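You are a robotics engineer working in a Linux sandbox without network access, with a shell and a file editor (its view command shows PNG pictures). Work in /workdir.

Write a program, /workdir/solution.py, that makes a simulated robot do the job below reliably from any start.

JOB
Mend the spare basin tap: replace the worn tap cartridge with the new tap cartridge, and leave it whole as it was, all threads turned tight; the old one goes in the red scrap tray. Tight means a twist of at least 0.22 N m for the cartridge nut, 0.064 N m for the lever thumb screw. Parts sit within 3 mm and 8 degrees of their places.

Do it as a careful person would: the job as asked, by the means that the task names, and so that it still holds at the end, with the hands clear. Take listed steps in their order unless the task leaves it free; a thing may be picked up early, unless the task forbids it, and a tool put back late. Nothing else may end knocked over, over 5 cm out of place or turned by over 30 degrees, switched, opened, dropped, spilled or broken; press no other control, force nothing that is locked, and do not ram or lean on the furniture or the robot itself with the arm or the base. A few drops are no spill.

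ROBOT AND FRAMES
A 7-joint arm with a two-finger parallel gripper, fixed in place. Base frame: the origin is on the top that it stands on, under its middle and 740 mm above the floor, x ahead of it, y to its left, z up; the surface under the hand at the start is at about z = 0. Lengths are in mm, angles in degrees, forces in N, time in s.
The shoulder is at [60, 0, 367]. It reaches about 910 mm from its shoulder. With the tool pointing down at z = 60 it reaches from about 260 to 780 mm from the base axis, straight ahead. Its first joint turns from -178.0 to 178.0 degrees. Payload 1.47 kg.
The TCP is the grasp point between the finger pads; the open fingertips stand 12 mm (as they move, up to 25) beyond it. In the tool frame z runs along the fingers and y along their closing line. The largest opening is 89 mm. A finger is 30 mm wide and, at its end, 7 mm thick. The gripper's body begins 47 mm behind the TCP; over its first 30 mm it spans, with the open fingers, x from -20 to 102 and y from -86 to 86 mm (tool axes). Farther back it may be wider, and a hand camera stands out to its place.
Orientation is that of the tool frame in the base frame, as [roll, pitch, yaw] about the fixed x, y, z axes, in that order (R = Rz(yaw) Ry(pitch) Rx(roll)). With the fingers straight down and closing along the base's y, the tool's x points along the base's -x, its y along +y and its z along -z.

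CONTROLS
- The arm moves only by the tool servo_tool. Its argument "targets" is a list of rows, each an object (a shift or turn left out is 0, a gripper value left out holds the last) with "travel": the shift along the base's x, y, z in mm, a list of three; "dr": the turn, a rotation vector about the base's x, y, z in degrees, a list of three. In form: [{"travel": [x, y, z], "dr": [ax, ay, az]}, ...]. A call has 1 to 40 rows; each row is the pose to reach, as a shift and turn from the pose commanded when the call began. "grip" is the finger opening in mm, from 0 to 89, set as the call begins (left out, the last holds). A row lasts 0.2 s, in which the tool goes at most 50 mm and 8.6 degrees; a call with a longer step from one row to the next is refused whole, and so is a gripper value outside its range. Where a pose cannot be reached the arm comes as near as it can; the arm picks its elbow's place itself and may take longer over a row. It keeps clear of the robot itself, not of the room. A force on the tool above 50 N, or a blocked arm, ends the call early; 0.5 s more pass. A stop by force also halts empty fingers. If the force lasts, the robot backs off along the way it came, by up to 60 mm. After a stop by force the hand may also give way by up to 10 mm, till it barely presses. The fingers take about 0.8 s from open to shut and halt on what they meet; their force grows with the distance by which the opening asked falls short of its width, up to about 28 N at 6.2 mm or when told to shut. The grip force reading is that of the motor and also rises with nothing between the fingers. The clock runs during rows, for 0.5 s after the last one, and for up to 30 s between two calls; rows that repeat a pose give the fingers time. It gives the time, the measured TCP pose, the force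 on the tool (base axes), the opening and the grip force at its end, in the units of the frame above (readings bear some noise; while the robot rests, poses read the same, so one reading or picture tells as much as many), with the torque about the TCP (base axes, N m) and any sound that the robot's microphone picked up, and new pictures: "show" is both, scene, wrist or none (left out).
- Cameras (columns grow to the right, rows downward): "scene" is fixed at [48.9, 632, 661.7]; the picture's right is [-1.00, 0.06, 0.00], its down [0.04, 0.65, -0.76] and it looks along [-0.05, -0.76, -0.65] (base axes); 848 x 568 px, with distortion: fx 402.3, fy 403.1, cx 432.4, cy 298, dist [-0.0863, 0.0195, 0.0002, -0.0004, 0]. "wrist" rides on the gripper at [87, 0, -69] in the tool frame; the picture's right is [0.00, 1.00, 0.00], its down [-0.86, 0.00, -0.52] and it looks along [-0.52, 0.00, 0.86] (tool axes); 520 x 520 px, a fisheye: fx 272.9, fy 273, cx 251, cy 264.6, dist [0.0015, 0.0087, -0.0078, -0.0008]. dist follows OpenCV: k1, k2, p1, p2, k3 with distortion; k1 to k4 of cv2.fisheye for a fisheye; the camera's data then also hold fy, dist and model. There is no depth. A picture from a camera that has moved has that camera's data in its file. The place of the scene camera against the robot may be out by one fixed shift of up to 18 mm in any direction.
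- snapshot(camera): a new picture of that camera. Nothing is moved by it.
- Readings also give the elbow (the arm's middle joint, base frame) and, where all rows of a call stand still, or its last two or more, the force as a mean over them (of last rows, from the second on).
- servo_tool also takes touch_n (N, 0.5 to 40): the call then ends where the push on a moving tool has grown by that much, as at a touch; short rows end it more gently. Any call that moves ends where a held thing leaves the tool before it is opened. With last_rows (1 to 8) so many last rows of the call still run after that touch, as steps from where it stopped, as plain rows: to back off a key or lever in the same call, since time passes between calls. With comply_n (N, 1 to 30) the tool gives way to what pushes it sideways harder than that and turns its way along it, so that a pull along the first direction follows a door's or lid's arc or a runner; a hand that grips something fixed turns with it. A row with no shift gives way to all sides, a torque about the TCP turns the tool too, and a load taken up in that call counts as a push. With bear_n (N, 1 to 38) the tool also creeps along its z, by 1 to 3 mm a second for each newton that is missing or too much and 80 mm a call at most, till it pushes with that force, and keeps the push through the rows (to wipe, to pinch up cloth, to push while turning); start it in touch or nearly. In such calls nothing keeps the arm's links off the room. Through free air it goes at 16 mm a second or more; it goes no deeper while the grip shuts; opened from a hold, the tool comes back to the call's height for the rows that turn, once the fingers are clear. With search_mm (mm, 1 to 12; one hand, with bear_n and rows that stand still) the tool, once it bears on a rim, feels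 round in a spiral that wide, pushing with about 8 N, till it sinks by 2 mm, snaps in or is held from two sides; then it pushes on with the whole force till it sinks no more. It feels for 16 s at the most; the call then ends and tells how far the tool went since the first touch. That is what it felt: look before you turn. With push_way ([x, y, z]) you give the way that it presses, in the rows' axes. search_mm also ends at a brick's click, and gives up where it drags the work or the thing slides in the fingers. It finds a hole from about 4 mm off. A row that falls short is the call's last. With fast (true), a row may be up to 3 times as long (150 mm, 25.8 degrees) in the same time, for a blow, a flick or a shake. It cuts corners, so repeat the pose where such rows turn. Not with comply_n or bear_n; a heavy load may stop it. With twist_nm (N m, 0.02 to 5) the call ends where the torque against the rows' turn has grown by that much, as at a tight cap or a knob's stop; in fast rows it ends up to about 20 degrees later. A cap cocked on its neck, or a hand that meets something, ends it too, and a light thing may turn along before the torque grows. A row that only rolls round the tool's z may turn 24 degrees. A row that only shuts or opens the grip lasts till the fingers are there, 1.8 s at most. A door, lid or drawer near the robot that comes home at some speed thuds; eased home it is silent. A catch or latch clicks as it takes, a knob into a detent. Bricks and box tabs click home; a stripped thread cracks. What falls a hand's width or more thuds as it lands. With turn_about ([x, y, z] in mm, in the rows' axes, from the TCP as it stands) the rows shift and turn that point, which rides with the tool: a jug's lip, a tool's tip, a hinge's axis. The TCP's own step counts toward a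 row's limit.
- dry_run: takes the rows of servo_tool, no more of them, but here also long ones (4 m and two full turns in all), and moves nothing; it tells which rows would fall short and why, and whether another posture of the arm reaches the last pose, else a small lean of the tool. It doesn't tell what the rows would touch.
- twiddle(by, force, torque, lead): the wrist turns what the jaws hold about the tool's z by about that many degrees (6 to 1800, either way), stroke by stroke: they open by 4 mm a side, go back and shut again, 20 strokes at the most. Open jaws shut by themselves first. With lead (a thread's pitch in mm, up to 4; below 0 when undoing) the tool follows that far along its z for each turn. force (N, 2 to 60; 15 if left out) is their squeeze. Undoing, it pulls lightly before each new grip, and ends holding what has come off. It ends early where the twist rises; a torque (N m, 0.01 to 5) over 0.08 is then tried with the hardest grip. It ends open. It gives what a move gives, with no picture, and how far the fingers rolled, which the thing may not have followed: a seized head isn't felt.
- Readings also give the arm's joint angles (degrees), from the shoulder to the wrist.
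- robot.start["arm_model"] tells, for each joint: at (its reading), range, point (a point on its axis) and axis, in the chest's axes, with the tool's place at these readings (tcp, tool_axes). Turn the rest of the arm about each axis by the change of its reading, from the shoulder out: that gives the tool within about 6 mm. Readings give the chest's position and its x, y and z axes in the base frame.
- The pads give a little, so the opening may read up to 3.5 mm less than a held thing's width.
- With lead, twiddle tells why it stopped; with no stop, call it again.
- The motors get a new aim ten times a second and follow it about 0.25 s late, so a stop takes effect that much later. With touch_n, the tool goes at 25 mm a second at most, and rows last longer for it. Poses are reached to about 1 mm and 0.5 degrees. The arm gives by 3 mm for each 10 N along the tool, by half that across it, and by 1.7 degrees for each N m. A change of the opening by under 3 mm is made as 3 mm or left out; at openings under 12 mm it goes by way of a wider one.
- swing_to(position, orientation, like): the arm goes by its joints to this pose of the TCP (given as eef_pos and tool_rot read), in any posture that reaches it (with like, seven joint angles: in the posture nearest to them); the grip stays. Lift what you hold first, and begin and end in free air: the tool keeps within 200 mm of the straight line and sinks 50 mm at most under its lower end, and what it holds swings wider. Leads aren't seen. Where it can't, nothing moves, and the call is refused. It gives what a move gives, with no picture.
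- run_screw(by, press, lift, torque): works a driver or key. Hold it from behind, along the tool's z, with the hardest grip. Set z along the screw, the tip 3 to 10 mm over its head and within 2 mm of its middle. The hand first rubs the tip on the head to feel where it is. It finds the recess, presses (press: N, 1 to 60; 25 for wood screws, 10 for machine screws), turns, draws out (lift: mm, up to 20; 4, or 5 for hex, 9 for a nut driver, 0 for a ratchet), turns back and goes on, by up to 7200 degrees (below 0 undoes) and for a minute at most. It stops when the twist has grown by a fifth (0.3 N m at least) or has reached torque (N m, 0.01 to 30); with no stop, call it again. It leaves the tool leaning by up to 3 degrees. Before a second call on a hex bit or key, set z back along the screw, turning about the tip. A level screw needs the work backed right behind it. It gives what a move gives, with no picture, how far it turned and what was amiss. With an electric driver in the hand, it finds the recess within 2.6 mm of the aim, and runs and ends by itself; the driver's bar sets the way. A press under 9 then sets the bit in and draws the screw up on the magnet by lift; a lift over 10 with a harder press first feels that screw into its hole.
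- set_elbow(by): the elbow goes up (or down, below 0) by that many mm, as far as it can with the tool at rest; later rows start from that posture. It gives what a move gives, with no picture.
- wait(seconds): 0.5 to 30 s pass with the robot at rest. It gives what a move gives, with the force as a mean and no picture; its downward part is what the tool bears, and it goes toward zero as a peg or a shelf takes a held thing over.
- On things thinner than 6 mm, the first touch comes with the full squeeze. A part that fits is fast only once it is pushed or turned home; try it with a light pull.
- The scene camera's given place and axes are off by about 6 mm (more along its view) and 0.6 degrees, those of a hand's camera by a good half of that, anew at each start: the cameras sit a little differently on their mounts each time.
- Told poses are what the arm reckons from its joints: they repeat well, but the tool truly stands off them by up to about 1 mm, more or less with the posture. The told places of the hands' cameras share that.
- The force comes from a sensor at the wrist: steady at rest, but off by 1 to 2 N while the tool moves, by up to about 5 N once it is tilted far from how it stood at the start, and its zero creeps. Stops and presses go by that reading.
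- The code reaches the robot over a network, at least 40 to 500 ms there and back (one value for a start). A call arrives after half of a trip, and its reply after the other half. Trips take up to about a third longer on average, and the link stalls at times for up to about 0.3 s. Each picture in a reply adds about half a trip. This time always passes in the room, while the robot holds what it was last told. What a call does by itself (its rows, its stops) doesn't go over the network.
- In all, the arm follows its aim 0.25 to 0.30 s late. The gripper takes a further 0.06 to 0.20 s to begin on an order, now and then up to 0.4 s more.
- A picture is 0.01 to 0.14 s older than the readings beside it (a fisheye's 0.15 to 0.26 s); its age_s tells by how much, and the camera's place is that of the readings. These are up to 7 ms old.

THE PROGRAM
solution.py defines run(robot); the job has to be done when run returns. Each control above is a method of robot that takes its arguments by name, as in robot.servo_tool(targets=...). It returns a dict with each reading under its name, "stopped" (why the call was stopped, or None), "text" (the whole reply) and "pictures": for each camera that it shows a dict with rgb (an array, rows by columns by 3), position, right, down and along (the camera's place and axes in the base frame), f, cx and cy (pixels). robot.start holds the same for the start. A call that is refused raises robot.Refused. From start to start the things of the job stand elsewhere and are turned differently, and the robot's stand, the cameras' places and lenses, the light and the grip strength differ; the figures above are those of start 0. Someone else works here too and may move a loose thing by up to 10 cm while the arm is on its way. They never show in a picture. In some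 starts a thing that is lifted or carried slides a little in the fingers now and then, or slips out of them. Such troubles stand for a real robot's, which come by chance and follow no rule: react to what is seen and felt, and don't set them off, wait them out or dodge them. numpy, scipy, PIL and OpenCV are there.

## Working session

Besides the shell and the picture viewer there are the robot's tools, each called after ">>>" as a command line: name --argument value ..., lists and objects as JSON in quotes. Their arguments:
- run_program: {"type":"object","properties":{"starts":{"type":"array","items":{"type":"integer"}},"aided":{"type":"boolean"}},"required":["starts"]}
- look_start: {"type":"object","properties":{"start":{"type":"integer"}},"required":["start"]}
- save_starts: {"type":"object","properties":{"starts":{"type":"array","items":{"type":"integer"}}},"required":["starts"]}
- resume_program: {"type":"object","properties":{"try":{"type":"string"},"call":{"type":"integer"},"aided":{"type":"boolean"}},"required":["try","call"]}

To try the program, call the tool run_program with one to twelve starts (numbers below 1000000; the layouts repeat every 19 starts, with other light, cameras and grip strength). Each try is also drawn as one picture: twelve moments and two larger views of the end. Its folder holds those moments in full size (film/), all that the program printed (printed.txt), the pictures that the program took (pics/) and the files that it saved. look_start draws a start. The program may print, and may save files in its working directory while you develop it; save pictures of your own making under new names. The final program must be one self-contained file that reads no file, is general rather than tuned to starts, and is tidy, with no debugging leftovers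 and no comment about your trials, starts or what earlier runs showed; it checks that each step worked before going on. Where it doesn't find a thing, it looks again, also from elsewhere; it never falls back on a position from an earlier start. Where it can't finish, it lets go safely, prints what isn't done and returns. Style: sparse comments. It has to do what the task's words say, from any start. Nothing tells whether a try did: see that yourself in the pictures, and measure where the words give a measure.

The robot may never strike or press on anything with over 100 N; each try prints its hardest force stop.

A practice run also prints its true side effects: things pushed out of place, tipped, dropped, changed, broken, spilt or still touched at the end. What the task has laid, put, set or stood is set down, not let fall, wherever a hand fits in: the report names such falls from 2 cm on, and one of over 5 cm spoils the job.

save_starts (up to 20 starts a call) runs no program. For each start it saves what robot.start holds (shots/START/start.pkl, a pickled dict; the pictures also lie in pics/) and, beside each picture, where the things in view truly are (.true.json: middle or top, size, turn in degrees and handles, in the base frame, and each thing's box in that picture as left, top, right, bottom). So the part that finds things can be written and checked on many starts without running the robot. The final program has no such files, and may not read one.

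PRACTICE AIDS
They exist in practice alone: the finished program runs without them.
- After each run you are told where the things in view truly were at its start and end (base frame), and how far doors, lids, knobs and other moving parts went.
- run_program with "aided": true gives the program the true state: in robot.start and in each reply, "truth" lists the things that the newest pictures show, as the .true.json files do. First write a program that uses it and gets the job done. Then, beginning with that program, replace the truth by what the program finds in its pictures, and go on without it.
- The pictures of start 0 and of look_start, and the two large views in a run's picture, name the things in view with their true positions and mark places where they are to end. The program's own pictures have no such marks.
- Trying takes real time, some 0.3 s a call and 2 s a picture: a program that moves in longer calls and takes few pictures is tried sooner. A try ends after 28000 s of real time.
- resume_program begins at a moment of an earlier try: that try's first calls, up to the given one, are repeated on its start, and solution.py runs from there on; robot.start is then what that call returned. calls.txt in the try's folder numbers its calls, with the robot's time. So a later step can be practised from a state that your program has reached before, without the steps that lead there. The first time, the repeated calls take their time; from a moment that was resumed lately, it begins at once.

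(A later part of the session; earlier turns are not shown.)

>>> run_program --starts '[0,2,3,5,6,7,9,10,11,12,14,15]' --aided true

```text
start 0: the program ran to its end; ended at 589 s after 308 calls; force stops 0; side effects: none; picture: runs/012_start0/film.png
truly, at the start (base frame, mm): new tap cartridge middle [566.0, 101.0, 45.0], turned -155.0 degrees; tap dome middle [640.0, -24.0, 127.0], turned 135.0 degrees; tap lever middle [663.0, -1.0, 162.0], turned 135.0 degrees; lever thumb screw middle [640.0, -24.0, 172.0], turned 135.0 degrees; red scrap tray inside top [489.0, 224.0, 16.0], turned -38.0 degrees; red scrap tray middle [489.0, 224.0, 23.0], turned -38.0 degrees
truly, at the end (base frame, mm): tap dome middle [640.0, -24.0, 128.0], turned 135.0 degrees; tap lever middle [640.0, -57.0, 162.0], turned -1.0 degrees; lever thumb screw middle [640.0, -24.0, 173.0], turned 23.0 degrees; worn tap cartridge middle [495.0, 228.0, 49.0], turned 135.0 degrees; red scrap tray inside top [489.0, 224.0, 16.0], turned -38.0 degrees; spare basin tap middle [667.0, 3.0, 66.0], turned 135.0 degrees; tap repair board middle [651.0, -14.0, 6.0], turned 135.0 degrees; tap leaflet middle [439.0, -220.0, 133.0], turned 138.0 degrees; red scrap tray middle [489.0, 224.0, 23.0], turned -38.0 degrees
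4 explore_torque<screw_on  t571.4 p[639.6, -24.7, 195.7] r[-179.9, -0.1, -13.8] F[-0.2, -0.4, 0.2] M[0.01, -0.04, 0.01] op21.6/28.4 j7 9.6  
#295 explore_torque<screw_on  t572.4 p[639.6, -24.7, 195.7] r[-179.9, -0.1, -14.7] F[0.1, -0.1, 0.4] M[-0.01, -0.02, 0.01] op21.6/28.3 j7 10.5  
#296 explore_torque<screw_on  t573.5 p[639.6, -24.7, 195.7] r[-179.9, -0.1, -15.7] F[-0.4, 0.4, 0.3] M[-0.07, -0.09, 0.01] op21.6/28.0 j7 11.4  
#297 explore_torque<screw_on  t574.5 p[639.6, -24.7, 195.7] r[-179.9, -0.1, -16.7] F[-0.6, 0.4, 0.3] M[-0.08, -0.13, 0.02] op21.6/27.2 j7 12.3  
#298 explore_torque<screw_on  t575.6 p[639.6, -24.7, 195.7] r[-179.9, -0.1, -17.7] F[-0.3, 0.2, 0.0] M[-0.05, -0.07, 0.02] op21.6/27.8 j7 13.3  
#299 explore_torque<screw_on  t576.7 p[639.6, -24.7, 195.7] r[-179.9, -0.2, -18.6] F[-0.4, 0.2, 0.0] M[-0.04, -0.09, 0.02] op21.6/28.1 j7 14.2  
#300 explore_torque<screw_on  t577.7 p[639.6, -24.7, 195.7] r[-179.9, -0.2, -19.6] F[-0.6, 0.6, 0.0] M[-0.13, -0.11, 0.01] op21.6/27.7 j7 15.1  
#301 grip<release<explore_torque {'grip': 40} t579.0 p[639.6, -24.7, 195.6] r[-179.9, -0.2, -19.6] F[-0.5, 0.7, 0.0] M[-0.12, -0.1, -0.01] op40.5/0.1 j7 15.1  
#302 feel_top  t579.9 p[639.4, -24.4, 218.3] r[-179.9, -0.2, -19.6] F[0.1, 0.2, -0.3] M[-0.05, 0.0, 0.0] op40.5/0.1 j7 15.3  
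#303 feel_top {'grip': 14} t582.9 p[639.7, -24.5, 218.9] r[-179.9, 0.1, 44.9] F[-0.1, 0.8, 0.1] M[-0.13, -0.03, 0.0] op14.3/0.0 j7 -45.3  
#304 touch<feel_top {'touch_n': 2.5} t585.2 p[640.1, -24.5, 207.3] r[-179.8, 0.1, 44.9] F[-0.3, 0.5, 1.3] M[-0.08, -0.01, 0.0] op14.3/0.5 j7 -45.2 stopped in row 9: touch 
#305 feel_top  t586.1 p[639.0, -24.4, 218.2] r[179.9, -0.2, 44.9] F[0.0, 0.8, 0.4] M[-0.13, -0.01, 0.0] op14.3/0.1 j7 -45.2  
   == feel_top 0.4000000000000057
TOP 0.4000000000000057
#306 travel<over_tap  t587.0 p[639.1, -24.7, 219.8] r[179.9, -0.2, 44.9] F[-0.1, 0.7, 0.2] M[-0.11, -0.04, -0.01] op14.3/0.0 j7 -45.3  
#307 travel<over_tap {'grip': 60} t588.6 p[639.1, -24.7, 219.7] r[179.9, -0.2, 44.9] F[-0.1, 0.7, 0.1] M[-0.12, -0.03, -0.01] op59.7/0.1 j7 -45.3  
#308 look over_tap new c [642,-23,127] y135 t0; dome [640,-24,128] y135 t0; lever [640,-57,162] y-1 t0; screw [640,-24,173] y23 t0; worn c [495,228,49] y135 t0; spare basin tap [667,3,66] y135 t0; red scrap tray [489,224,23] y-38 t0
   = fit_plate (array([658.37,  -4.97,   0.  ]), np.float64(44.80431051886358), np.float64(0.8020833333333334))
   == over_tap (array([639.25, -24.49,   0.  ]), np.float64(44.80431051886358))

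start 2: the program ran to its end; ended at 673 s after 299 calls; force stops 0; side effects: none; picture: runs/012_start2/film.png
truly, at the start (base frame, mm): new tap cartridge middle [407.0, 231.0, 45.0], turned 54.0 degrees; tap dome middle [569.0, 117.0, 127.0], turned 135.0 degrees; tap lever middle [592.0, 140.0, 162.0], turned 135.0 degrees; lever thumb screw middle [569.0, 117.0, 172.0], turned 135.0 degrees; red scrap tray inside top [318.0, 318.0, 16.0], turned 135.0 degrees
truly, at the end (base frame, mm): tap dome middle [570.0, 117.0, 128.0], turned 134.0 degrees; tap lever middle [562.0, 86.0, 162.0], turned -14.0 degrees; lever thumb screw middle [569.0, 117.0, 173.0], turned -22.0 degrees; worn tap cartridge middle [322.0, 322.0, 49.0], turned 135.0 degrees; red scrap tray inside top [318.0, 318.0, 16.0], turned 135.0 degrees; spare basin tap middle [596.0, 144.0, 66.0], turned 135.0 degrees; tap repair board middle [580.0, 128.0, 6.0], turned 135.0 degrees; red scrap tray middle [318.0, 318.0, 23.0], turned 135.0 degrees
ore_torque<screw_on  t651.5 p[569.6, 116.9, 195.2] r[179.9, -0.1, -29.3] F[-0.1, 0.2, -0.5] M[0.08, 0.03, 0.01] op21.2/28.1 j7 39.7  
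#286 explore_torque<screw_on  t652.8 p[569.6, 116.8, 195.2] r[-179.9, -0.2, -30.2] F[-0.3, -0.1, -0.2] M[0.08, -0.06, 0.02] op21.2/28.6 j7 40.5  
#287 explore_torque<screw_on  t654.1 p[569.5, 116.8, 195.2] r[-179.9, -0.1, -31.2] F[-0.2, -0.1, -0.6] M[0.05, -0.02, 0.02] op21.2/28.2 j7 41.4  
#288 explore_torque<screw_on  t655.4 p[569.5, 116.8, 195.2] r[-179.9, -0.2, -32.2] F[-0.4, -0.1, -0.3] M[0.03, -0.06, 0.02] op21.2/27.9 j7 42.3  
#289 explore_torque<screw_on  t656.7 p[569.5, 116.8, 195.2] r[-179.9, -0.2, -33.2] F[-0.3, -0.1, -0.5] M[0.01, -0.04, 0.03] op21.2/27.3 j7 43.3  
#290 explore_torque<screw_on  t658.0 p[569.5, 116.8, 195.2] r[-179.9, -0.2, -34.1] F[-0.3, -0.3, -0.6] M[0.02, -0.05, 0.02] op21.2/27.6 j7 44.2  
#291 explore_torque<screw_on  t659.4 p[569.5, 116.8, 195.1] r[-179.9, -0.2, -35.1] F[-0.3, -0.2, -0.4] M[-0.01, -0.04, 0.02] op21.2/28.1 j7 45.1  
#292 grip<release<explore_torque {'grip': 40} t660.7 p[569.5, 116.8, 195.1] r[-179.9, -0.1, -35.1] F[-0.2, 0.0, -0.5] M[-0.01, -0.03, 0.0] op40.3/0.1 j7 45.1  
#293 feel_top  t661.8 p[569.4, 117.1, 218.9] r[-179.8, -0.2, -35.1] F[-0.2, -0.3, -0.7] M[0.04, -0.02, 0.01] op40.3/0.1 j7 45.5  
#294 feel_top {'grip': 14} t665.5 p[569.5, 117.2, 218.9] r[-179.9, 0.1, 45.1] F[-0.5, 0.0, -0.5] M[-0.02, -0.06, 0.0] op14.5/0.1 j7 -31.6  
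#295 touch<feel_top {'touch_n': 2.5} t668.2 p[569.6, 117.4, 207.6] r[-179.9, 0.2, 45.1] F[-0.7, -0.3, -0.1] M[0.02, -0.03, 0.01] op14.5/0.3 j7 -31.5 stopped in row 9: touch 
#296 feel_top  t669.3 p[569.2, 116.9, 218.7] r[-180.0, 0.1, 45.1] F[-0.1, -0.1, -0.6] M[0.01, -0.03, -0.01] op14.5/0.1 j7 -31.6  
   == feel_top 0.799999999999983
TOP 0.799999999999983
#297 travel<over_tap  t670.5 p[569.9, 117.4, 219.9] r[-180.0, 0.0, 45.1] F[-0.3, -0.2, -0.8] M[0.01, -0.04, 0.0] op14.5/0.1 j7 -31.6  
#298 travel<over_tap {'grip': 60} t672.4 p[569.9, 117.3, 219.7] r[-180.0, 0.0, 45.1] F[-0.2, -0.4, -0.8] M[0.05, -0.03, 0.0] op59.7/0.1 j7 -31.6  
#299 look over_tap new c [571,119,127] y135 t0; dome [570,117,128] y134 t0; lever [562,86,162] y-14 t0; screw [569,117,173] y-22 t0; worn c [322,322,49] y135 t0; spare basin tap [596,144,66] y135 t0; red scrap tray [318,318,23] y135 t0
   = fit_plate (array([588.2 , 136.06,   0.  ]), np.float64(45.127578488059925), np.float64(0.8125))
   == over_tap (array([569.86, 116.92,   0.  ]), np.float64(45.127578488059925))

start 3: the program ran to its end; ended at 614 s after 305 calls; force stops 0; side effects: none; picture: runs/012_start3/film.png
truly, at the start (base frame, mm): new tap cartridge middle [531.0, 205.0, 45.0], turned -105.0 degrees; tap dome middle [640.0, 46.0, 127.0], turned 135.0 degrees; tap lever middle [663.0, 69.0, 162.0], turned 135.0 degrees; lever thumb screw middle [640.0, 46.0, 172.0], turned 135.0 degrees; red scrap tray inside top [389.0, 248.0, 16.0], turned 135.0 degrees; tap leaflet middle [380.0, -151.0, 133.0], turned 120.0 degrees
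truly, at the end (base frame, mm): tap dome middle [639.0, 47.0, 128.0], turned 134.0 degrees; tap lever middle [632.0, 15.0, 162.0], turned -14.0 degrees; lever thumb screw middle [639.0, 46.0, 173.0], turned 0.0 degrees; worn tap cartridge middle [395.0, 250.0, 49.0], turned 135.0 degrees; red scrap tray inside top [389.0, 248.0, 16.0], turned 135.0 degrees; spare basin tap middle [666.0, 73.0, 66.0], turned 135.0 degrees; tap repair board middle [650.0, 57.0, 6.0], turned 135.0 degrees; tap leaflet middle [380.0, -151.0, 133.0], turned 120.0 degrees; red scrap tray middle [389.0, 248.0, 23.0], turned 135.0 degrees
.01] op22.1/27.5 j7 29.3  
#291 explore_torque<screw_on  t595.3 p[638.6, 46.1, 195.7] r[-179.7, 0.0, -27.4] F[0.2, 0.3, -0.1] M[-0.06, 0.03, 0.01] op22.1/28.3 j7 30.2  
#292 explore_torque<screw_on  t596.4 p[638.6, 46.2, 195.7] r[-179.7, 0.0, -28.4] F[0.3, 0.6, 0.0] M[-0.09, 0.04, 0.01] op22.1/28.0 j7 31.1  
#293 explore_torque<screw_on  t597.6 p[638.7, 46.2, 195.7] r[-179.7, -0.1, -29.4] F[0.0, 0.6, 0.2] M[-0.07, 0.0, 0.02] op22.1/27.2 j7 32.0  
#294 explore_torque<screw_on  t598.7 p[638.7, 46.2, 195.7] r[-179.7, -0.1, -30.4] F[0.1, 0.5, 0.1] M[-0.04, 0.01, 0.01] op22.1/28.2 j7 33.0  
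#295 explore_torque<screw_on  t599.8 p[638.7, 46.2, 195.7] r[-179.7, -0.1, -31.3] F[-0.1, 0.6, 0.2] M[-0.06, -0.01, 0.02] op22.1/27.5 j7 33.9  
#296 explore_torque<screw_on  t601.0 p[638.7, 46.2, 195.7] r[-179.7, -0.1, -32.3] F[-0.1, 0.5, 0.0] M[-0.05, 0.0, 0.01] op22.1/27.8 j7 34.8  
#297 explore_torque<screw_on  t602.1 p[638.7, 46.2, 195.7] r[-179.7, -0.1, -33.3] F[0.1, 0.6, 0.0] M[-0.08, 0.01, 0.01] op22.1/28.1 j7 35.7  
#298 grip<release<explore_torque {'grip': 40} t603.2 p[638.6, 46.2, 195.6] r[-179.7, -0.1, -33.3] F[0.1, 0.5, -0.1] M[-0.07, 0.02, 0.0] op39.6/0.1 j7 35.7  
#299 feel_top  t604.2 p[638.3, 46.0, 218.7] r[-180.0, 0.0, -33.3] F[-0.1, 0.5, -0.4] M[-0.09, -0.02, 0.0] op39.6/0.0 j7 36.0  
#300 feel_top {'grip': 14} t607.5 p[638.6, 45.9, 218.7] r[179.9, 0.1, 44.7] F[0.0, 0.3, 0.0] M[-0.05, 0.01, -0.01] op13.6/0.0 j7 -37.1  
#301 touch<feel_top {'touch_n': 2.5} t609.9 p[638.6, 45.9, 207.4] r[179.9, 0.1, 44.7] F[-0.3, 0.6, 0.6] M[-0.09, -0.01, -0.01] op13.6/0.2 j7 -37.0 stopped in row 8: touch 
#302 feel_top  t610.8 p[637.8, 45.9, 219.0] r[-179.8, -0.2, 44.7] F[0.1, 0.4, 0.1] M[-0.06, 0.02, -0.01] op13.6/0.3 j7 -37.5  
   == feel_top 0.5999999999999943
TOP 0.5999999999999943
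#303 travel<over_tap  t611.8 p[638.0, 45.9, 220.1] r[-179.8, -0.2, 44.7] F[0.1, 0.5, 0.1] M[-0.08, 0.02, -0.01] op13.6/0.0 j7 -37.5  
#304 travel<over_tap {'grip': 60} t613.5 p[638.1, 45.9, 220.0] r[-179.8, -0.3, 44.7] F[-0.1, 0.4, 0.3] M[-0.07, 0.0, -0.01] op60.5/0.1 j7 -37.5  
#305 look over_tap new c [641,48,127] y135 t0; dome [639,47,128] y134 t0; lever [632,15,162] y-14 t0; screw [639,46,173] y0 t0; worn c [395,250,49] y135 t0; spare basin tap [666,73,66] y135 t0; red scrap tray [389,248,23] y135 t0
   = fit_plate (array([658.67,  64.81,   0.  ]), np.float64(44.69244789680884), np.float64(0.8020833333333334))
   == over_tap (array([638.59,  46.25,   0.  ]), np.float64(44.69244789680884))

start 5: the program ran to its end; ended at 627 s after 330 calls; force stops 0; side effects: none; picture: runs/012_start5/film.png
truly, at the start (base frame, mm): new tap cartridge middle [525.0, 128.0, 45.0], turned 33.0 degrees; tap dome middle [640.0, -24.0, 127.0], turned 135.0 degrees; tap lever middle [663.0, -1.0, 162.0], turned 135.0 degrees; lever thumb screw middle [640.0, -24.0, 172.0], turned 135.0 degrees; red scrap tray inside top [489.0, 222.0, 16.0], turned -148.0 degrees; red scrap tray middle [489.0, 222.0, 23.0], turned -148.0 degrees
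truly, at the end (base frame, mm): tap dome middle [640.0, -24.0, 128.0], turned 135.0 degrees; tap lever middle [631.0, -56.0, 162.0], turned -16.0 degrees; lever thumb screw middle [640.0, -24.0, 173.0], turned 0.0 degrees; worn tap cartridge middle [493.0, 226.0, 49.0], turned 135.0 degrees; red scrap tray inside top [489.0, 222.0, 16.0], turned -148.0 degrees; spare basin tap middle [667.0, 3.0, 66.0], turned 135.0 degrees; tap repair board middle [651.0, -14.0, 6.0], turned 135.0 degrees; tap leaflet middle [442.0, -247.0, 133.0], turned 142.0 degrees; red scrap tray middle [489.0, 222.0, 23.0], turned -148.0 degrees
.02, -0.03, 0.03] op21.3/27.9 j7 31.0  
#316 explore_torque<screw_on  t609.2 p[639.9, -24.7, 195.6] r[-179.9, 0.0, -37.5] F[-0.2, 0.0, 0.1] M[-0.01, -0.04, 0.03] op21.3/27.7 j7 32.1  
#317 explore_torque<screw_on  t610.3 p[639.9, -24.7, 195.6] r[-180.0, 0.0, -38.3] F[-0.1, -0.2, -0.1] M[-0.01, -0.02, 0.03] op21.3/27.6 j7 32.9  
#318 explore_torque<screw_on  t611.4 p[639.9, -24.7, 195.6] r[180.0, 0.0, -39.3] F[-0.5, -0.3, 0.1] M[0.02, -0.08, 0.04] op21.3/27.0 j7 33.8  
#319 explore_torque<screw_on  t612.5 p[639.9, -24.7, 195.6] r[-180.0, -0.1, -40.3] F[-0.1, -0.2, 0.3] M[0.01, -0.02, 0.03] op21.3/27.6 j7 34.8  
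#320 explore_torque<screw_on  t613.5 p[639.9, -24.7, 195.5] r[179.9, -0.1, -41.2] F[-0.2, -0.2, 0.1] M[0.02, -0.03, 0.02] op21.3/27.9 j7 35.7  
#321 explore_torque<screw_on  t614.6 p[639.9, -24.7, 195.5] r[179.9, 0.0, -42.2] F[-0.2, 0.0, 0.2] M[0.04, -0.03, 0.02] op21.3/28.0 j7 36.7  
#322 explore_torque<screw_on  t615.7 p[639.9, -24.7, 195.5] r[179.9, 0.0, -43.2] F[-0.2, 0.1, 0.2] M[0.03, -0.02, 0.03] op21.3/27.5 j7 37.6  
#323 grip<release<explore_torque {'grip': 40} t617.0 p[639.9, -24.7, 195.5] r[179.9, 0.0, -43.2] F[0.0, -0.2, 0.1] M[0.04, -0.02, 0.0] op40.3/0.2 j7 37.6  
#324 feel_top  t617.8 p[639.1, -24.7, 218.2] r[179.8, 0.0, -43.2] F[-0.2, -0.1, -0.1] M[0.03, -0.03, 0.01] op40.3/0.1 j7 37.8  
#325 feel_top {'grip': 14} t621.3 p[639.9, -24.4, 218.9] r[180.0, -0.1, 44.5] F[0.2, -0.4, 0.0] M[0.07, 0.01, 0.01] op14.4/0.0 j7 -44.6  
#326 touch<feel_top {'touch_n': 2.5} t623.6 p[639.7, -24.5, 207.4] r[-179.9, -0.1, 44.5] F[-0.3, 0.0, 1.1] M[0.01, 0.02, 0.02] op14.4/0.0 j7 -44.6 stopped in row 8: touch 
#327 feel_top  t624.5 p[639.3, -24.4, 218.5] r[180.0, -0.1, 44.5] F[-0.1, -0.2, 0.0] M[0.04, -0.03, 0.0] op14.4/0.1 j7 -44.6  
   == feel_top 0.5
TOP 0.5
#328 travel<over_tap  t625.4 p[639.2, -24.3, 219.6] r[180.0, -0.1, 44.5] F[-0.2, -0.1, -0.1] M[0.03, -0.04, 0.0] op14.4/0.1 j7 -44.6  
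#329 travel<over_tap {'grip': 60} t627.0 p[639.2, -24.3, 219.6] r[180.0, -0.1, 44.5] F[-0.1, 0.0, 0.1] M[0.02, -0.03, 0.0] op60.4/0.1 j7 -44.6  
#330 look over_tap new c [640,-24,127] y135 t0; dome [640,-24,128] y135 t0; lever [631,-56,162] y-16 t0; screw [640,-24,173] y0 t0; worn c [493,226,49] y135 t0; spare basin tap [667,3,66] y135 t0; red scrap tray [489,222,23] y-148 t0
   = fit_plate (array([657.21,  -5.6 ,   0.  ]), np.float64(44.48035142559691), np.float64(0.8020833333333334))
   == over_tap (array([639.58, -24.2 ,   0.  ]), np.float64(44.48035142559691))

start 6: the program ran to its end; ended at 310 s after 195 calls; force stops 0; side effects: none; picture: runs/012_start6/film.png
truly, at the start (base frame, mm): new tap cartridge middle [454.0, 80.0, 45.0], turned 21.0 degrees; tap dome middle [605.0, -60.0, 127.0], turned 135.0 degrees; tap lever middle [628.0, -37.0, 162.0], turned 135.0 degrees; lever thumb screw middle [605.0, -60.0, 172.0], turned 135.0 degrees; red scrap tray inside top [353.0, 142.0, 16.0], turned 135.0 degrees; tap leaflet middle [367.0, -226.0, 133.0], turned 140.0 degrees
truly, at the end (base frame, mm): new tap cartridge middle [606.0, -59.0, 128.0], turned 135.0 degrees; cartridge nut middle [703.0, -255.0, 25.0], turned 96.0 degrees; tap dome middle [447.0, -15.0, 32.0], turned 135.0 degrees; tap lever middle [575.0, 103.0, 27.0], turned 135.0 degrees; lever thumb screw middle [676.0, -182.0, 22.0], turned 88.0 degrees; worn tap cartridge middle [357.0, 142.0, 49.0], turned 135.0 degrees; red scrap tray inside top [353.0, 142.0, 16.0], turned 135.0 degrees; spare basin tap middle [631.0, -33.0, 66.0], turned 135.0 degrees; tap repair board middle [615.0, -49.0, 6.0], turned 135.0 degrees; tap leaflet middle [367.0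, -226.0, 133.0], turned 140.0 degrees
79.9, -0.7, 135.3] F[-0.3, 0.2, -0.5] M[-0.02, -0.03, -0.01] op9.9/27.2 j7 -132.0  
#182 lower_on  t289.6 p[601.3, -57.7, 189.7] r[-180.0, -0.7, 134.7] F[-0.3, 0.2, -0.3] M[-0.01, -0.05, 0.0] op9.9/26.5 j7 -131.3  
#183 touch<lower_on {'touch_n': 3} t290.9 p[601.6, -57.6, 187.1] r[-180.0, -0.7, 134.8] F[-0.3, 0.1, 0.6] M[0.0, -0.01, 0.0] op9.9/27.0 j7 -131.2 stopped in row 3: touch 
PECK new cartridge -1.5 0 23.399999999999977
#184 lower_on  t291.7 p[600.9, -57.8, 191.3] r[-179.9, 0.1, 134.7] F[-0.5, 0.3, -0.1] M[-0.03, -0.08, 0.0] op9.9/27.0 j7 -130.8  
#185 lower_on  t292.8 p[605.0, -61.1, 192.0] r[-179.9, 0.1, 134.7] F[-0.4, 0.3, -0.4] M[-0.03, -0.06, 0.0] op9.9/26.8 j7 -131.0  
#186 touch<lower_on {'touch_n': 3} t295.8 p[604.6, -60.7, 163.0] r[-179.9, 0.1, 134.7] F[-0.1, 0.6, 0.5] M[-0.05, -0.03, 0.01] op9.9/27.0 j7 -129.8 stopped in row 11: touch 
PECK new cartridge 3 0 -0.700000000000017
#187 grip<release {'grip': 28} t297.2 p[604.6, -60.7, 162.9] r[-179.9, 0.1, 135.2] F[-0.4, 0.5, 0.1] M[-0.06, -0.06, 0.01] op28.1/0.3 j7 -130.3  
#188 feel_top  t298.0 p[603.4, -59.7, 169.6] r[-179.9, 0.1, 135.2] F[-0.3, 0.6, -0.3] M[-0.08, -0.05, 0.01] op28.1/0.1 j7 -130.5  
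#189 feel_top {'grip': 20} t301.7 p[603.5, -59.6, 170.1] r[179.8, 0.2, 45.3] F[-0.2, 0.3, 0.2] M[-0.03, -0.03, 0.01] op20.1/0.1 j7 -47.7  
#190 touch<feel_top {'touch_n': 8} t304.5 p[604.7, -59.8, 158.0] r[179.6, 0.0, 45.3] F[-0.8, 0.5, 1.2] M[-0.03, -0.03, 0.01] op20.1/0.0 j7 -47.4 stopped in row 9: touch 
#191 feel_top  t305.4 p[602.1, -58.8, 169.5] r[-179.8, 0.3, 45.4] F[0.0, 0.3, 0.0] M[-0.03, 0.0, 0.01] op20.1/0.1 j7 -47.8  
   == feel_top 0.09999999999999432
TOP 0.09999999999999432
CHECKPOINT fetch 191 ['cartridge nut']
#192 travel<fetch  t306.4 p[601.8, -59.0, 218.9] r[-179.7, 0.3, 45.3] F[-0.2, 0.2, -0.2] M[-0.01, -0.03, 0.01] op20.1/0.1 j7 -48.6  
#193 travel<fetch {'grip': 59} t307.9 p[633.8, -224.2, 219.6] r[-179.7, 0.1, 45.1] F[-0.3, 0.3, 0.1] M[-0.02, -0.05, 0.0] op58.7/0.1 j7 -64.5  
#194 fetch  t309.6 p[633.9, -223.6, 95.5] r[-179.8, 0.3, 45.0] F[-0.2, 0.3, 0.1] M[-0.03, -0.04, 0.0] op58.7/0.0 j7 -63.6  
#195 look sight<fetch new c [606,-59,128] y135 t0; c nut [691,-250,25] y95 t0; dome [447,-15,32] y135 t0; lever [575,103,27] y135 t0; screw [676,-182,22] y88 t0; spare basin tap [631,-33,66] y135 t0
   == sight (None, [array([-0.53,  0.89,  0.  ]), array([-0.18,  0.88,  0.  ]), array([-1.24,  1.24,  0.  ]), array([0.53, 0.53, 0.  ])])
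Not done: the cartridge nut was not picked up

start 7: the program ran to its end; ended at 646 s after 303 calls; force stops 0; side effects: none; picture: runs/012_start7/film.png
truly, at the start (base frame, mm): new tap cartridge middle [395.0, 180.0, 45.0], turned 0.0 degrees; tap dome middle [569.0, 46.0, 127.0], turned 135.0 degrees; tap lever middle [592.0, 69.0, 162.0], turned 135.0 degrees; lever thumb screw middle [569.0, 46.0, 172.0], turned 135.0 degrees; red scrap tray inside top [318.0, 248.0, 16.0], turned 135.0 degrees; spare basin tap middle [596.0, 73.0, 66.0], turned 135.0 degrees; red scrap tray middle [318.0, 248.0, 23.0], turned 135.0 degrees; tap leaflet middle [314.0, -202.0, 133.0], turned 132.0 degrees
truly, at the end (base frame, mm): tap dome middle [569.0, 46.0, 128.0], turned 135.0 degrees; tap lever middle [566.0, 14.0, 162.0], turned -7.0 degrees; lever thumb screw middle [569.0, 46.0, 173.0], turned -171.0 degrees; worn tap cartridge middle [322.0, 252.0, 49.0], turned 135.0 degrees; red scrap tray inside top [318.0, 248.0, 16.0], turned 135.0 degrees; spare basin tap middle [596.0, 73.0, 66.0], turned 135.0 degrees; tap repair board middle [580.0, 57.0, 6.0], turned 135.0 degrees; tap leaflet middle [314.0, -202.0, 133.0], turned 132.0 degrees; red scrap tray middle [318.0, 248.0, 23.0], turned 135.0 degrees
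] M[0.07, -0.02, -0.03] op22.0/27.8 j7 -5.8  
#289 explore_torque<screw_on  t627.5 p[569.2, 46.5, 197.6] r[179.7, -0.1, 48.7] F[0.0, -0.4, -0.4] M[0.06, 0.0, 0.0] op22.0/27.5 j7 -5.2  
#290 explore_torque<screw_on  t628.7 p[569.2, 46.5, 197.5] r[179.7, -0.1, 47.8] F[0.1, -0.3, -0.5] M[0.05, 0.04, 0.0] op22.0/28.0 j7 -4.3  
#291 explore_torque<screw_on  t629.9 p[569.2, 46.5, 197.5] r[179.7, -0.1, 46.8] F[0.1, -0.3, -0.4] M[0.07, 0.04, 0.0] op22.0/27.8 j7 -3.3  
#292 explore_torque<screw_on  t631.2 p[569.2, 46.5, 197.5] r[179.7, -0.1, 45.8] F[0.1, -0.5, -0.4] M[0.07, 0.04, 0.0] op22.0/28.3 j7 -2.4  
#293 explore_torque<screw_on  t632.4 p[569.2, 46.5, 197.5] r[179.7, -0.1, 44.8] F[0.1, -0.4, -0.4] M[0.06, 0.02, -0.01] op22.0/27.8 j7 -1.5  
#294 explore_torque<screw_on  t633.7 p[569.2, 46.5, 197.5] r[179.7, -0.1, 43.5] F[0.1, -0.5, -0.4] M[0.05, 0.03, 0.0] op22.0/28.3 j7 -0.3  
#295 explore_torque<screw_on  t634.9 p[569.2, 46.5, 197.5] r[179.7, -0.1, 42.6] F[0.0, -0.5, -0.3] M[0.06, 0.0, -0.01] op22.0/27.3 j7 0.6  
#296 explore_torque<screw_on  t636.1 p[569.2, 46.5, 197.5] r[179.7, -0.1, 41.4] F[0.0, -0.6, -0.4] M[0.06, 0.0, -0.01] op22.0/28.2 j7 1.7  
#297 grip<release<explore_torque {'grip': 40} t637.5 p[569.2, 46.5, 197.5] r[179.7, -0.1, 41.4] F[-0.1, -0.5, -0.6] M[0.07, 0.0, -0.03] op39.6/0.0 j7 1.7  
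#298 feel_top  t638.5 p[568.8, 45.6, 218.9] r[179.7, -0.1, 41.3] F[0.0, -0.8, -0.5] M[0.11, 0.02, -0.03] op39.6/0.1 j7 0.7  
#299 feel_top {'grip': 14} t640.2 p[569.0, 45.7, 219.3] r[-179.8, -0.1, 44.9] F[0.0, -0.4, -0.5] M[0.05, 0.01, -0.03] op13.6/0.0 j7 -2.9  
#300 touch<feel_top {'touch_n': 2.5} t642.7 p[569.5, 46.4, 207.8] r[-179.8, -0.1, 44.9] F[-0.1, -0.6, 0.1] M[0.06, 0.04, -0.02] op13.6/0.1 j7 -2.5 stopped in row 8: touch 
#301 feel_top  t643.7 p[568.6, 46.5, 218.2] r[179.7, 0.0, 44.9] F[-0.2, -0.5, -0.5] M[0.07, -0.02, -0.03] op13.6/0.2 j7 -2.6  
   == feel_top 0.8000000000000114
TOP 0.8000000000000114
#302 travel<over_tap {'grip': 60} t645.4 p[568.9, 46.2, 219.4] r[179.7, -0.1, 44.7] F[0.2, -0.6, -0.5] M[0.08, 0.05, -0.03] op60.4/0.0 j7 -2.4  
#303 look over_tap new c [570,48,127] y134 t0; dome [569,46,128] y135 t0; lever [566,14,162] y-7 t0; screw [569,46,173] y-171 t0; worn c [322,252,49] y135 t0; spare basin tap [596,73,66] y135 t0; red scrap tray [318,248,23] y135 t0
   = fit_plate (array([587.25,  65.78,   0.  ]), np.float64(44.68279214152406), np.float64(0.8125))
   == over_tap (array([569.09,  46.44,   0.  ]), np.float64(44.68279214152406))

start 9: the program ran to its end; ended at 635 s after 319 calls; force stops 0; side effects: none; picture: runs/012_start9/film.png
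truly, at the start (base frame, mm): new tap cartridge middle [571.0, 37.0, 45.0], turned 10.0 degrees; tap dome middle [711.0, -25.0, 127.0], turned 135.0 degrees; tap lever middle [734.0, -2.0, 162.0], turned 135.0 degrees; lever thumb screw middle [711.0, -25.0, 172.0], turned 135.0 degrees; red scrap tray inside top [546.0, 212.0, 16.0], turned -73.0 degrees; tap leaflet middle [478.0, -242.0, 133.0], turned 119.0 degrees
truly, at the end (base frame, mm): tap dome middle [710.0, -25.0, 128.0], turned 134.0 degrees; tap lever middle [704.0, -57.0, 162.0], turned -10.0 degrees; lever thumb screw middle [710.0, -25.0, 173.0], turned 12.0 degrees; worn tap cartridge middle [552.0, 216.0, 49.0], turned 135.0 degrees; red scrap tray inside top [546.0, 212.0, 16.0], turned -73.0 degrees; spare basin tap middle [737.0, 2.0, 66.0], turned 135.0 degrees; tap repair board middle [721.0, -14.0, 6.0], turned 135.0 degrees; tap leaflet middle [478.0, -242.0, 133.0], turned 119.0 degrees; red scrap tray middle [546.0, 212.0, 23.0], turned -73.0 degrees
4, 0.0] op21.6/27.4 j7 20.4  
#305 explore_torque<screw_on  t617.8 p[708.5, -24.6, 196.4] r[179.9, -0.1, -24.9] F[1.0, 0.3, 0.1] M[-0.04, 0.15, 0.0] op21.6/27.8 j7 21.3  
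#306 explore_torque<screw_on  t618.9 p[708.5, -24.6, 196.4] r[180.0, -0.1, -25.9] F[1.0, 0.0, 0.1] M[-0.01, 0.16, 0.01] op21.6/27.8 j7 22.2  
#307 explore_torque<screw_on  t619.9 p[708.5, -24.6, 196.4] r[180.0, -0.1, -26.8] F[1.0, -0.1, 0.3] M[0.0, 0.15, 0.01] op21.6/28.4 j7 23.1  
#308 explore_torque<screw_on  t621.0 p[708.5, -24.6, 196.4] r[-180.0, -0.1, -27.8] F[0.9, -0.2, 0.1] M[0.03, 0.15, 0.01] op21.6/28.1 j7 24.0  
#309 explore_torque<screw_on  t622.0 p[708.5, -24.6, 196.3] r[-180.0, -0.1, -28.8] F[0.9, 0.1, 0.3] M[-0.01, 0.17, 0.01] op21.6/28.0 j7 24.9  
#310 explore_torque<screw_on  t623.0 p[708.5, -24.5, 196.3] r[179.9, -0.1, -29.7] F[1.1, 0.5, 0.3] M[-0.05, 0.18, 0.01] op21.6/28.0 j7 25.8  
#311 explore_torque<screw_on  t624.1 p[708.6, -24.5, 196.3] r[179.9, -0.1, -30.9] F[1.0, 0.3, 0.0] M[0.02, 0.15, 0.02] op21.6/27.9 j7 26.8  
#312 grip<release<explore_torque {'grip': 40} t625.3 p[708.5, -24.6, 196.2] r[179.9, -0.1, -30.9] F[0.9, -0.2, -0.1] M[0.02, 0.16, -0.01] op40.4/0.1 j7 26.8  
#313 feel_top  t626.2 p[708.5, -24.5, 218.1] r[179.9, 0.0, -30.9] F[0.8, 0.0, -0.5] M[-0.01, 0.16, 0.0] op40.4/0.1 j7 26.9  
#314 feel_top {'grip': 14} t629.4 p[708.6, -24.8, 218.8] r[179.8, -0.1, 44.5] F[0.9, -0.2, 0.1] M[0.02, 0.16, 0.0] op14.4/0.1 j7 -43.1  
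#315 touch<feel_top {'touch_n': 2.5} t631.7 p[708.6, -24.6, 207.6] r[179.8, -0.1, 44.5] F[0.6, -0.1, 0.6] M[0.01, 0.17, 0.0] op14.4/0.0 j7 -43.0 stopped in row 8: touch 
#316 feel_top  t632.5 p[708.3, -24.7, 218.4] r[179.9, 0.0, 44.5] F[0.6, -0.1, -0.3] M[0.03, 0.13, -0.01] op14.4/0.1 j7 -43.1  
   == feel_top 0.6999999999999886
TOP 0.6999999999999886
#317 travel<over_tap  t633.4 p[708.7, -24.9, 219.8] r[179.9, 0.1, 44.5] F[0.9, 0.0, 0.0] M[0.01, 0.17, -0.01] op14.4/0.0 j7 -43.1  
#318 travel<over_tap {'grip': 60} t635.0 p[708.8, -24.9, 219.8] r[179.9, 0.1, 44.9] F[0.8, -0.1, -0.1] M[0.02, 0.15, 0.0] op60.0/0.0 j7 -43.5  
#319 look over_tap new c [711,-23,127] y131 t0; dome [710,-25,128] y134 t0; lever [704,-57,162] y-10 t0; screw [710,-25,173] y12 t0; worn c [552,216,49] y135 t0; spare basin tap [737,2,66] y135 t0; red scrap tray [546,212,23] y-73 t0
   = fit_plate (array([728.67,  -6.09,   0.  ]), np.float64(44.73080665956267), np.float64(0.7916666666666666))
   == over_tap (array([708.63, -25.03,   0.  ]), np.float64(44.73080665956267))

start 10: the program ran to its end; ended at 625 s after 296 calls; force stops 0; side effects: none; picture: runs/012_start10/film.png
truly, at the start (base frame, mm): new tap cartridge middle [593.0, 220.0, 45.0], turned -90.0 degrees; tap dome middle [605.0, 11.0, 127.0], turned 135.0 degrees; tap lever middle [628.0, 34.0, 162.0], turned 135.0 degrees; lever thumb screw middle [605.0, 11.0, 172.0], turned 135.0 degrees; red scrap tray inside top [353.0, 212.0, 16.0], turned 135.0 degrees; red scrap tray middle [353.0, 212.0, 23.0], turned 135.0 degrees; tap leaflet middle [337.0, -182.0, 133.0], turned 142.0 degrees
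truly, at the end (base frame, mm): tap dome middle [604.0, 11.0, 128.0], turned 135.0 degrees; tap lever middle [608.0, -21.0, 162.0], turned 6.0 degrees; lever thumb screw middle [604.0, 11.0, 173.0], turned 32.0 degrees; worn tap cartridge middle [358.0, 214.0, 49.0], turned 135.0 degrees; red scrap tray inside top [353.0, 212.0, 16.0], turned 135.0 degrees; spare basin tap middle [631.0, 38.0, 66.0], turned 135.0 degrees; tap repair board middle [615.0, 22.0, 6.0], turned 135.0 degrees; tap leaflet middle [337.0, -182.0, 133.0], turned 142.0 degrees; red scrap tray middle [353.0, 212.0, 23.0], turned 135.0 degrees
-0.04, 0.05, -0.01] op21.3/28.2 j7 -14.5  
#282 explore_torque<screw_on  t607.6 p[604.5, 10.9, 195.9] r[180.0, 0.0, 52.2] F[-0.3, 0.9, -0.1] M[-0.05, 0.02, 0.01] op21.3/28.5 j7 -13.8  
#283 explore_torque<screw_on  t608.8 p[604.5, 10.9, 195.8] r[180.0, 0.0, 51.3] F[0.1, 0.6, 0.0] M[-0.06, 0.01, 0.02] op21.3/28.5 j7 -12.8  
#284 explore_torque<screw_on  t610.0 p[604.5, 10.9, 195.8] r[179.9, 0.0, 50.1] F[0.0, 0.5, -0.1] M[-0.05, -0.02, 0.02] op21.3/28.0 j7 -11.6  
#285 explore_torque<screw_on  t611.1 p[604.4, 10.9, 195.8] r[179.9, 0.0, 49.1] F[0.2, 0.6, 0.0] M[-0.09, 0.0, 0.01] op21.3/27.6 j7 -10.7  
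#286 explore_torque<screw_on  t612.4 p[604.4, 11.0, 195.8] r[179.8, 0.0, 48.1] F[0.3, 0.6, -0.1] M[-0.07, 0.02, 0.01] op21.3/28.2 j7 -9.7  
#287 explore_torque<screw_on  t613.6 p[604.4, 11.0, 195.8] r[179.8, 0.0, 47.1] F[0.2, 0.6, 0.1] M[-0.07, 0.01, 0.01] op21.3/27.5 j7 -8.8  
#288 explore_torque<screw_on  t614.8 p[604.4, 11.0, 195.8] r[179.8, 0.0, 46.2] F[0.1, 0.6, 0.1] M[-0.08, 0.0, 0.01] op21.3/28.2 j7 -7.8  
#289 explore_torque<screw_on  t616.0 p[604.4, 11.0, 195.8] r[179.7, 0.0, 45.2] F[0.3, 0.7, 0.0] M[-0.1, 0.04, 0.01] op21.3/28.2 j7 -6.8  
#290 grip<release<explore_torque {'grip': 40} t617.2 p[604.5, 10.9, 195.7] r[-179.9, 0.3, 45.2] F[0.4, 0.1, -0.1] M[-0.02, 0.04, -0.01] op40.0/0.0 j7 -7.1  
#291 feel_top  t618.2 p[604.5, 10.6, 218.6] r[-179.9, 0.2, 45.2] F[-0.1, -0.1, 0.1] M[-0.01, -0.03, -0.01] op40.0/0.0 j7 -8.0  
#292 feel_top {'grip': 14} t619.8 p[604.5, 11.1, 219.0] r[-179.9, 0.2, 45.2] F[0.3, 0.3, -0.1] M[-0.05, 0.04, -0.01] op14.3/0.0 j7 -8.0  
#293 touch<feel_top {'touch_n': 2.5} t622.1 p[605.0, 10.7, 207.8] r[-179.9, 0.3, 45.2] F[0.1, 0.2, 0.7] M[-0.08, 0.06, 0.0] op14.3/0.0 j7 -7.7 stopped in row 8: touch 
#294 feel_top  t623.1 p[604.0, 10.9, 218.7] r[-180.0, -0.5, 45.2] F[0.4, 0.5, -0.2] M[-0.08, 0.05, -0.01] op14.3/0.1 j7 -8.0  
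   == feel_top 0.700000000000017
TOP 0.700000000000017
#295 travel<over_tap {'grip': 60} t624.9 p[604.1, 11.0, 219.6] r[-179.9, -0.4, 45.2] F[0.3, 0.4, -0.4] M[-0.06, 0.03, 0.0] op60.1/0.1 j7 -8.0  
#296 look over_tap new c [606,12,127] y135 t0; dome [604,11,128] y135 t0; lever [608,-21,162] y6 t0; screw [604,11,173] y32 t0; worn c [358,214,49] y135 t0; spare basin tap [631,38,66] y135 t0; red scrap tray [353,212,23] y135 t0
   = fit_plate (array([621.58,  28.51,   0.  ]), np.float64(45.03687338590629), np.float64(0.8020833333333334))
   == over_tap (array([604.44,  11.14,   0.  ]), np.float64(45.03687338590629))

start 11: the program ran to its end; ended at 241 s after 149 calls; force stops 0; side effects: wt nut is still touched; picture: runs/012_start11/film.png
truly, at the start (base frame, mm): new tap cartridge middle [519.0, 144.0, 45.0], turned 44.0 degrees; tap dome middle [675.0, 11.0, 127.0], turned 135.0 degrees; tap lever middle [698.0, 34.0, 162.0], turned 135.0 degrees; lever thumb screw middle [675.0, 11.0, 172.0], turned 135.0 degrees; red scrap tray inside top [424.0, 212.0, 16.0], turned 135.0 degrees; red scrap tray middle [424.0, 212.0, 23.0], turned 135.0 degrees
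truly, at the end (base frame, mm): new tap cartridge middle [519.0, 144.0, 45.0], turned 44.0 degrees; cartridge nut middle [675.0, 11.0, 129.0], turned 170.0 degrees; tap dome middle [676.0, 191.0, 32.0], turned 135.0 degrees; tap lever middle [554.0, 77.0, 27.0], turned 135.0 degrees; lever thumb screw middle [621.0, 147.0, 22.0], turned 80.0 degrees; worn tap cartridge middle [676.0, 12.0, 128.0], turned 137.0 degrees; red scrap tray inside top [424.0, 212.0, 16.0], turned 135.0 degrees; spare basin tap middle [702.0, 38.0, 66.0], turned 135.0 degrees; tap repair board middle [686.0, 22.0, 6.0], turned 135.0 degrees; tap leaflet middle [496.0, -214.0, 133.0], turned 129.0 degrees; red scrap tray middle [424.0, 212.0, 23.0], turned 135.0 degrees
.2] F[-0.2, -0.4, -0.7] M[0.05, -0.03, 0.01] op40.8/23.5 j7 -136.7  
#137 unscrew  t220.9 p[672.9, 12.5, 199.4] r[180.0, -0.5, 141.2] F[-0.1, -0.4, 0.1] M[0.06, 0.0, 0.01] op6.0/2.7 j7 -137.2 stopped in row 7: the held thing left the tool 
#138 travel<park  t221.8 p[672.7, 12.3, 219.1] r[-179.9, -0.1, 141.2] F[-0.1, -0.1, 0.0] M[0.02, -0.01, 0.01] op0.0/19.8 j7 -137.0  
#139 travel<park  t225.3 p[704.0, -155.0, 220.3] r[-179.8, 0.0, 44.9] F[-0.2, -0.2, 0.2] M[0.03, -0.03, 0.01] op0.0/19.0 j7 -62.6  
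#140 put_down<park  t226.8 p[705.5, -154.9, 66.7] r[179.9, 0.0, 45.1] F[0.1, -0.3, 0.5] M[0.04, 0.0, 0.02] op0.0/18.5 j7 -64.2  
#141 touch<put_down<park {'touch_n': 2} t230.3 p[704.1, -154.7, 36.3] r[180.0, 0.0, 45.1] F[-0.1, -0.4, 0.3] M[0.05, -0.03, 0.01] op0.0/18.5 j7 -64.2 stopped in row 13: touch 
#142 grip<release<put_down {'grip': 59} t231.9 p[703.7, -154.5, 36.2] r[179.9, 0.0, 45.0] F[-0.1, -0.2, 0.1] M[0.02, -0.02, 0.01] op58.9/0.1 j7 -64.2  
#143 put_down<park  t233.4 p[704.1, -155.0, 95.7] r[179.9, 0.0, 45.0] F[0.0, -0.3, 0.1] M[0.05, 0.0, 0.0] op58.9/0.0 j7 -63.8  
#144 look sight<park new c [519,144,45] y44 t0; dome [676,191,32] y135 t0; lever [554,77,27] y135 t0; screw [621,147,22] y80 t0; spare basin tap [702,38,66] y135 t0
   == sight (None, [array([-2.48, -1.75,  0.  ]), array([-2.82, -2.13,  0.  ]), array([-1.77, -1.76,  0.  ])])
#145 travel<over_tap<hold_on_tap  t235.3 p[704.0, -154.9, 220.4] r[179.9, 0.0, 45.0] F[0.2, -0.3, 0.4] M[0.04, 0.02, 0.01] op58.4/0.0 j7 -62.6  
#146 travel<over_tap<hold_on_tap {'grip': 28} t237.1 p[674.3, 11.8, 219.7] r[179.9, 0.0, 45.1] F[-0.1, -0.2, -0.1] M[0.02, -0.01, 0.01] op27.6/0.1 j7 -47.9  
#147 look over_tap<hold_on_tap<pull_off new c [519,144,45] y44 t0; c nut [675,11,129] y170 t0; dome [676,191,32] y135 t0; lever [554,77,27] y135 t0; screw [621,147,22] y80 t0; worn c [676,12,128] y137 t0; spare basin tap [702,38,66] y135 t0; red scrap tray [424,212,23] y135 t0
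   = fit_plate (array([692.46,  30.25,   0.  ]), np.float64(45.05447434144829), np.float64(0.71875))
   == over_tap (array([674.54,  10.97,   0.  ]), np.float64(45.05447434144829))
#148 hold_on_tap<pull_off  t238.4 p[674.3, 11.2, 192.6] r[180.0, 0.1, 45.0] F[-0.3, 0.0, -0.1] M[0.0, -0.04, 0.01] op27.6/0.0 j7 -48.2  
#149 touch<hold_on_tap<pull_off {'touch_n': 4} t240.5 p[674.9, 10.8, 166.4] r[179.9, 0.0, 45.0] F[-0.3, -0.2, 0.9] M[0.04, 0.02, 0.02] op27.6/0.3 j7 -48.4 stopped in row 6: touch 
Not done: the hand met something at the worn cartridge

start 12: the program ran to its end; ended at 609 s after 312 calls; force stops 0; side effects: none; picture: runs/012_start12/film.png
truly, at the start (base frame, mm): new tap cartridge middle [353.0, 474.0, 45.0], turned -102.0 degrees; tap dome middle [520.0, 485.0, 127.0], turned 180.0 degrees; tap lever middle [520.0, 518.0, 162.0], turned 180.0 degrees; lever thumb screw middle [520.0, 485.0, 172.0], turned 180.0 degrees; red scrap tray inside top [249.0, 530.0, 16.0], turned 145.0 degrees; red scrap tray middle [249.0, 530.0, 23.0], turned 145.0 degrees
truly, at the end (base frame, mm): tap dome middle [521.0, 485.0, 128.0], turned -180.0 degrees; tap lever middle [543.0, 461.0, 162.0], turned 43.0 degrees; lever thumb screw middle [521.0, 485.0, 173.0], turned 54.0 degrees; worn tap cartridge middle [251.0, 535.0, 49.0], turned 180.0 degrees; red scrap tray inside top [249.0, 530.0, 16.0], turned 145.0 degrees; spare basin tap middle [521.0, 523.0, 66.0], turned -180.0 degrees; tap repair board middle [520.0, 500.0, 6.0], turned -180.0 degrees; tap leaflet middle [494.0, 166.0, 133.0], turned 164.0 degrees; red scrap tray middle [249.0, 530.0, 23.0], turned 145.0 degrees
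03] op21.7/27.9 j7 27.0  
#298 explore_torque<screw_on  t591.5 p[521.5, 485.3, 197.3] r[-179.7, 0.0, 22.0] F[-1.7, 1.9, 2.3] M[-0.01, 0.02, 0.01] op21.7/28.6 j7 27.8  
#299 explore_torque<screw_on  t592.5 p[521.5, 485.2, 197.3] r[-179.7, 0.0, 21.1] F[-1.8, 1.9, 2.4] M[-0.01, 0.0, 0.0] op21.7/27.7 j7 28.7  
#300 explore_torque<screw_on  t593.5 p[521.5, 485.3, 197.3] r[-179.9, 0.0, 20.1] F[-1.9, 2.0, 2.4] M[0.02, 0.05, 0.02] op21.7/27.9 j7 29.7  
#301 explore_torque<screw_on  t594.5 p[521.5, 485.2, 197.3] r[-179.8, 0.0, 19.1] F[-1.9, 2.1, 2.4] M[-0.03, 0.02, 0.01] op21.7/27.6 j7 30.6  
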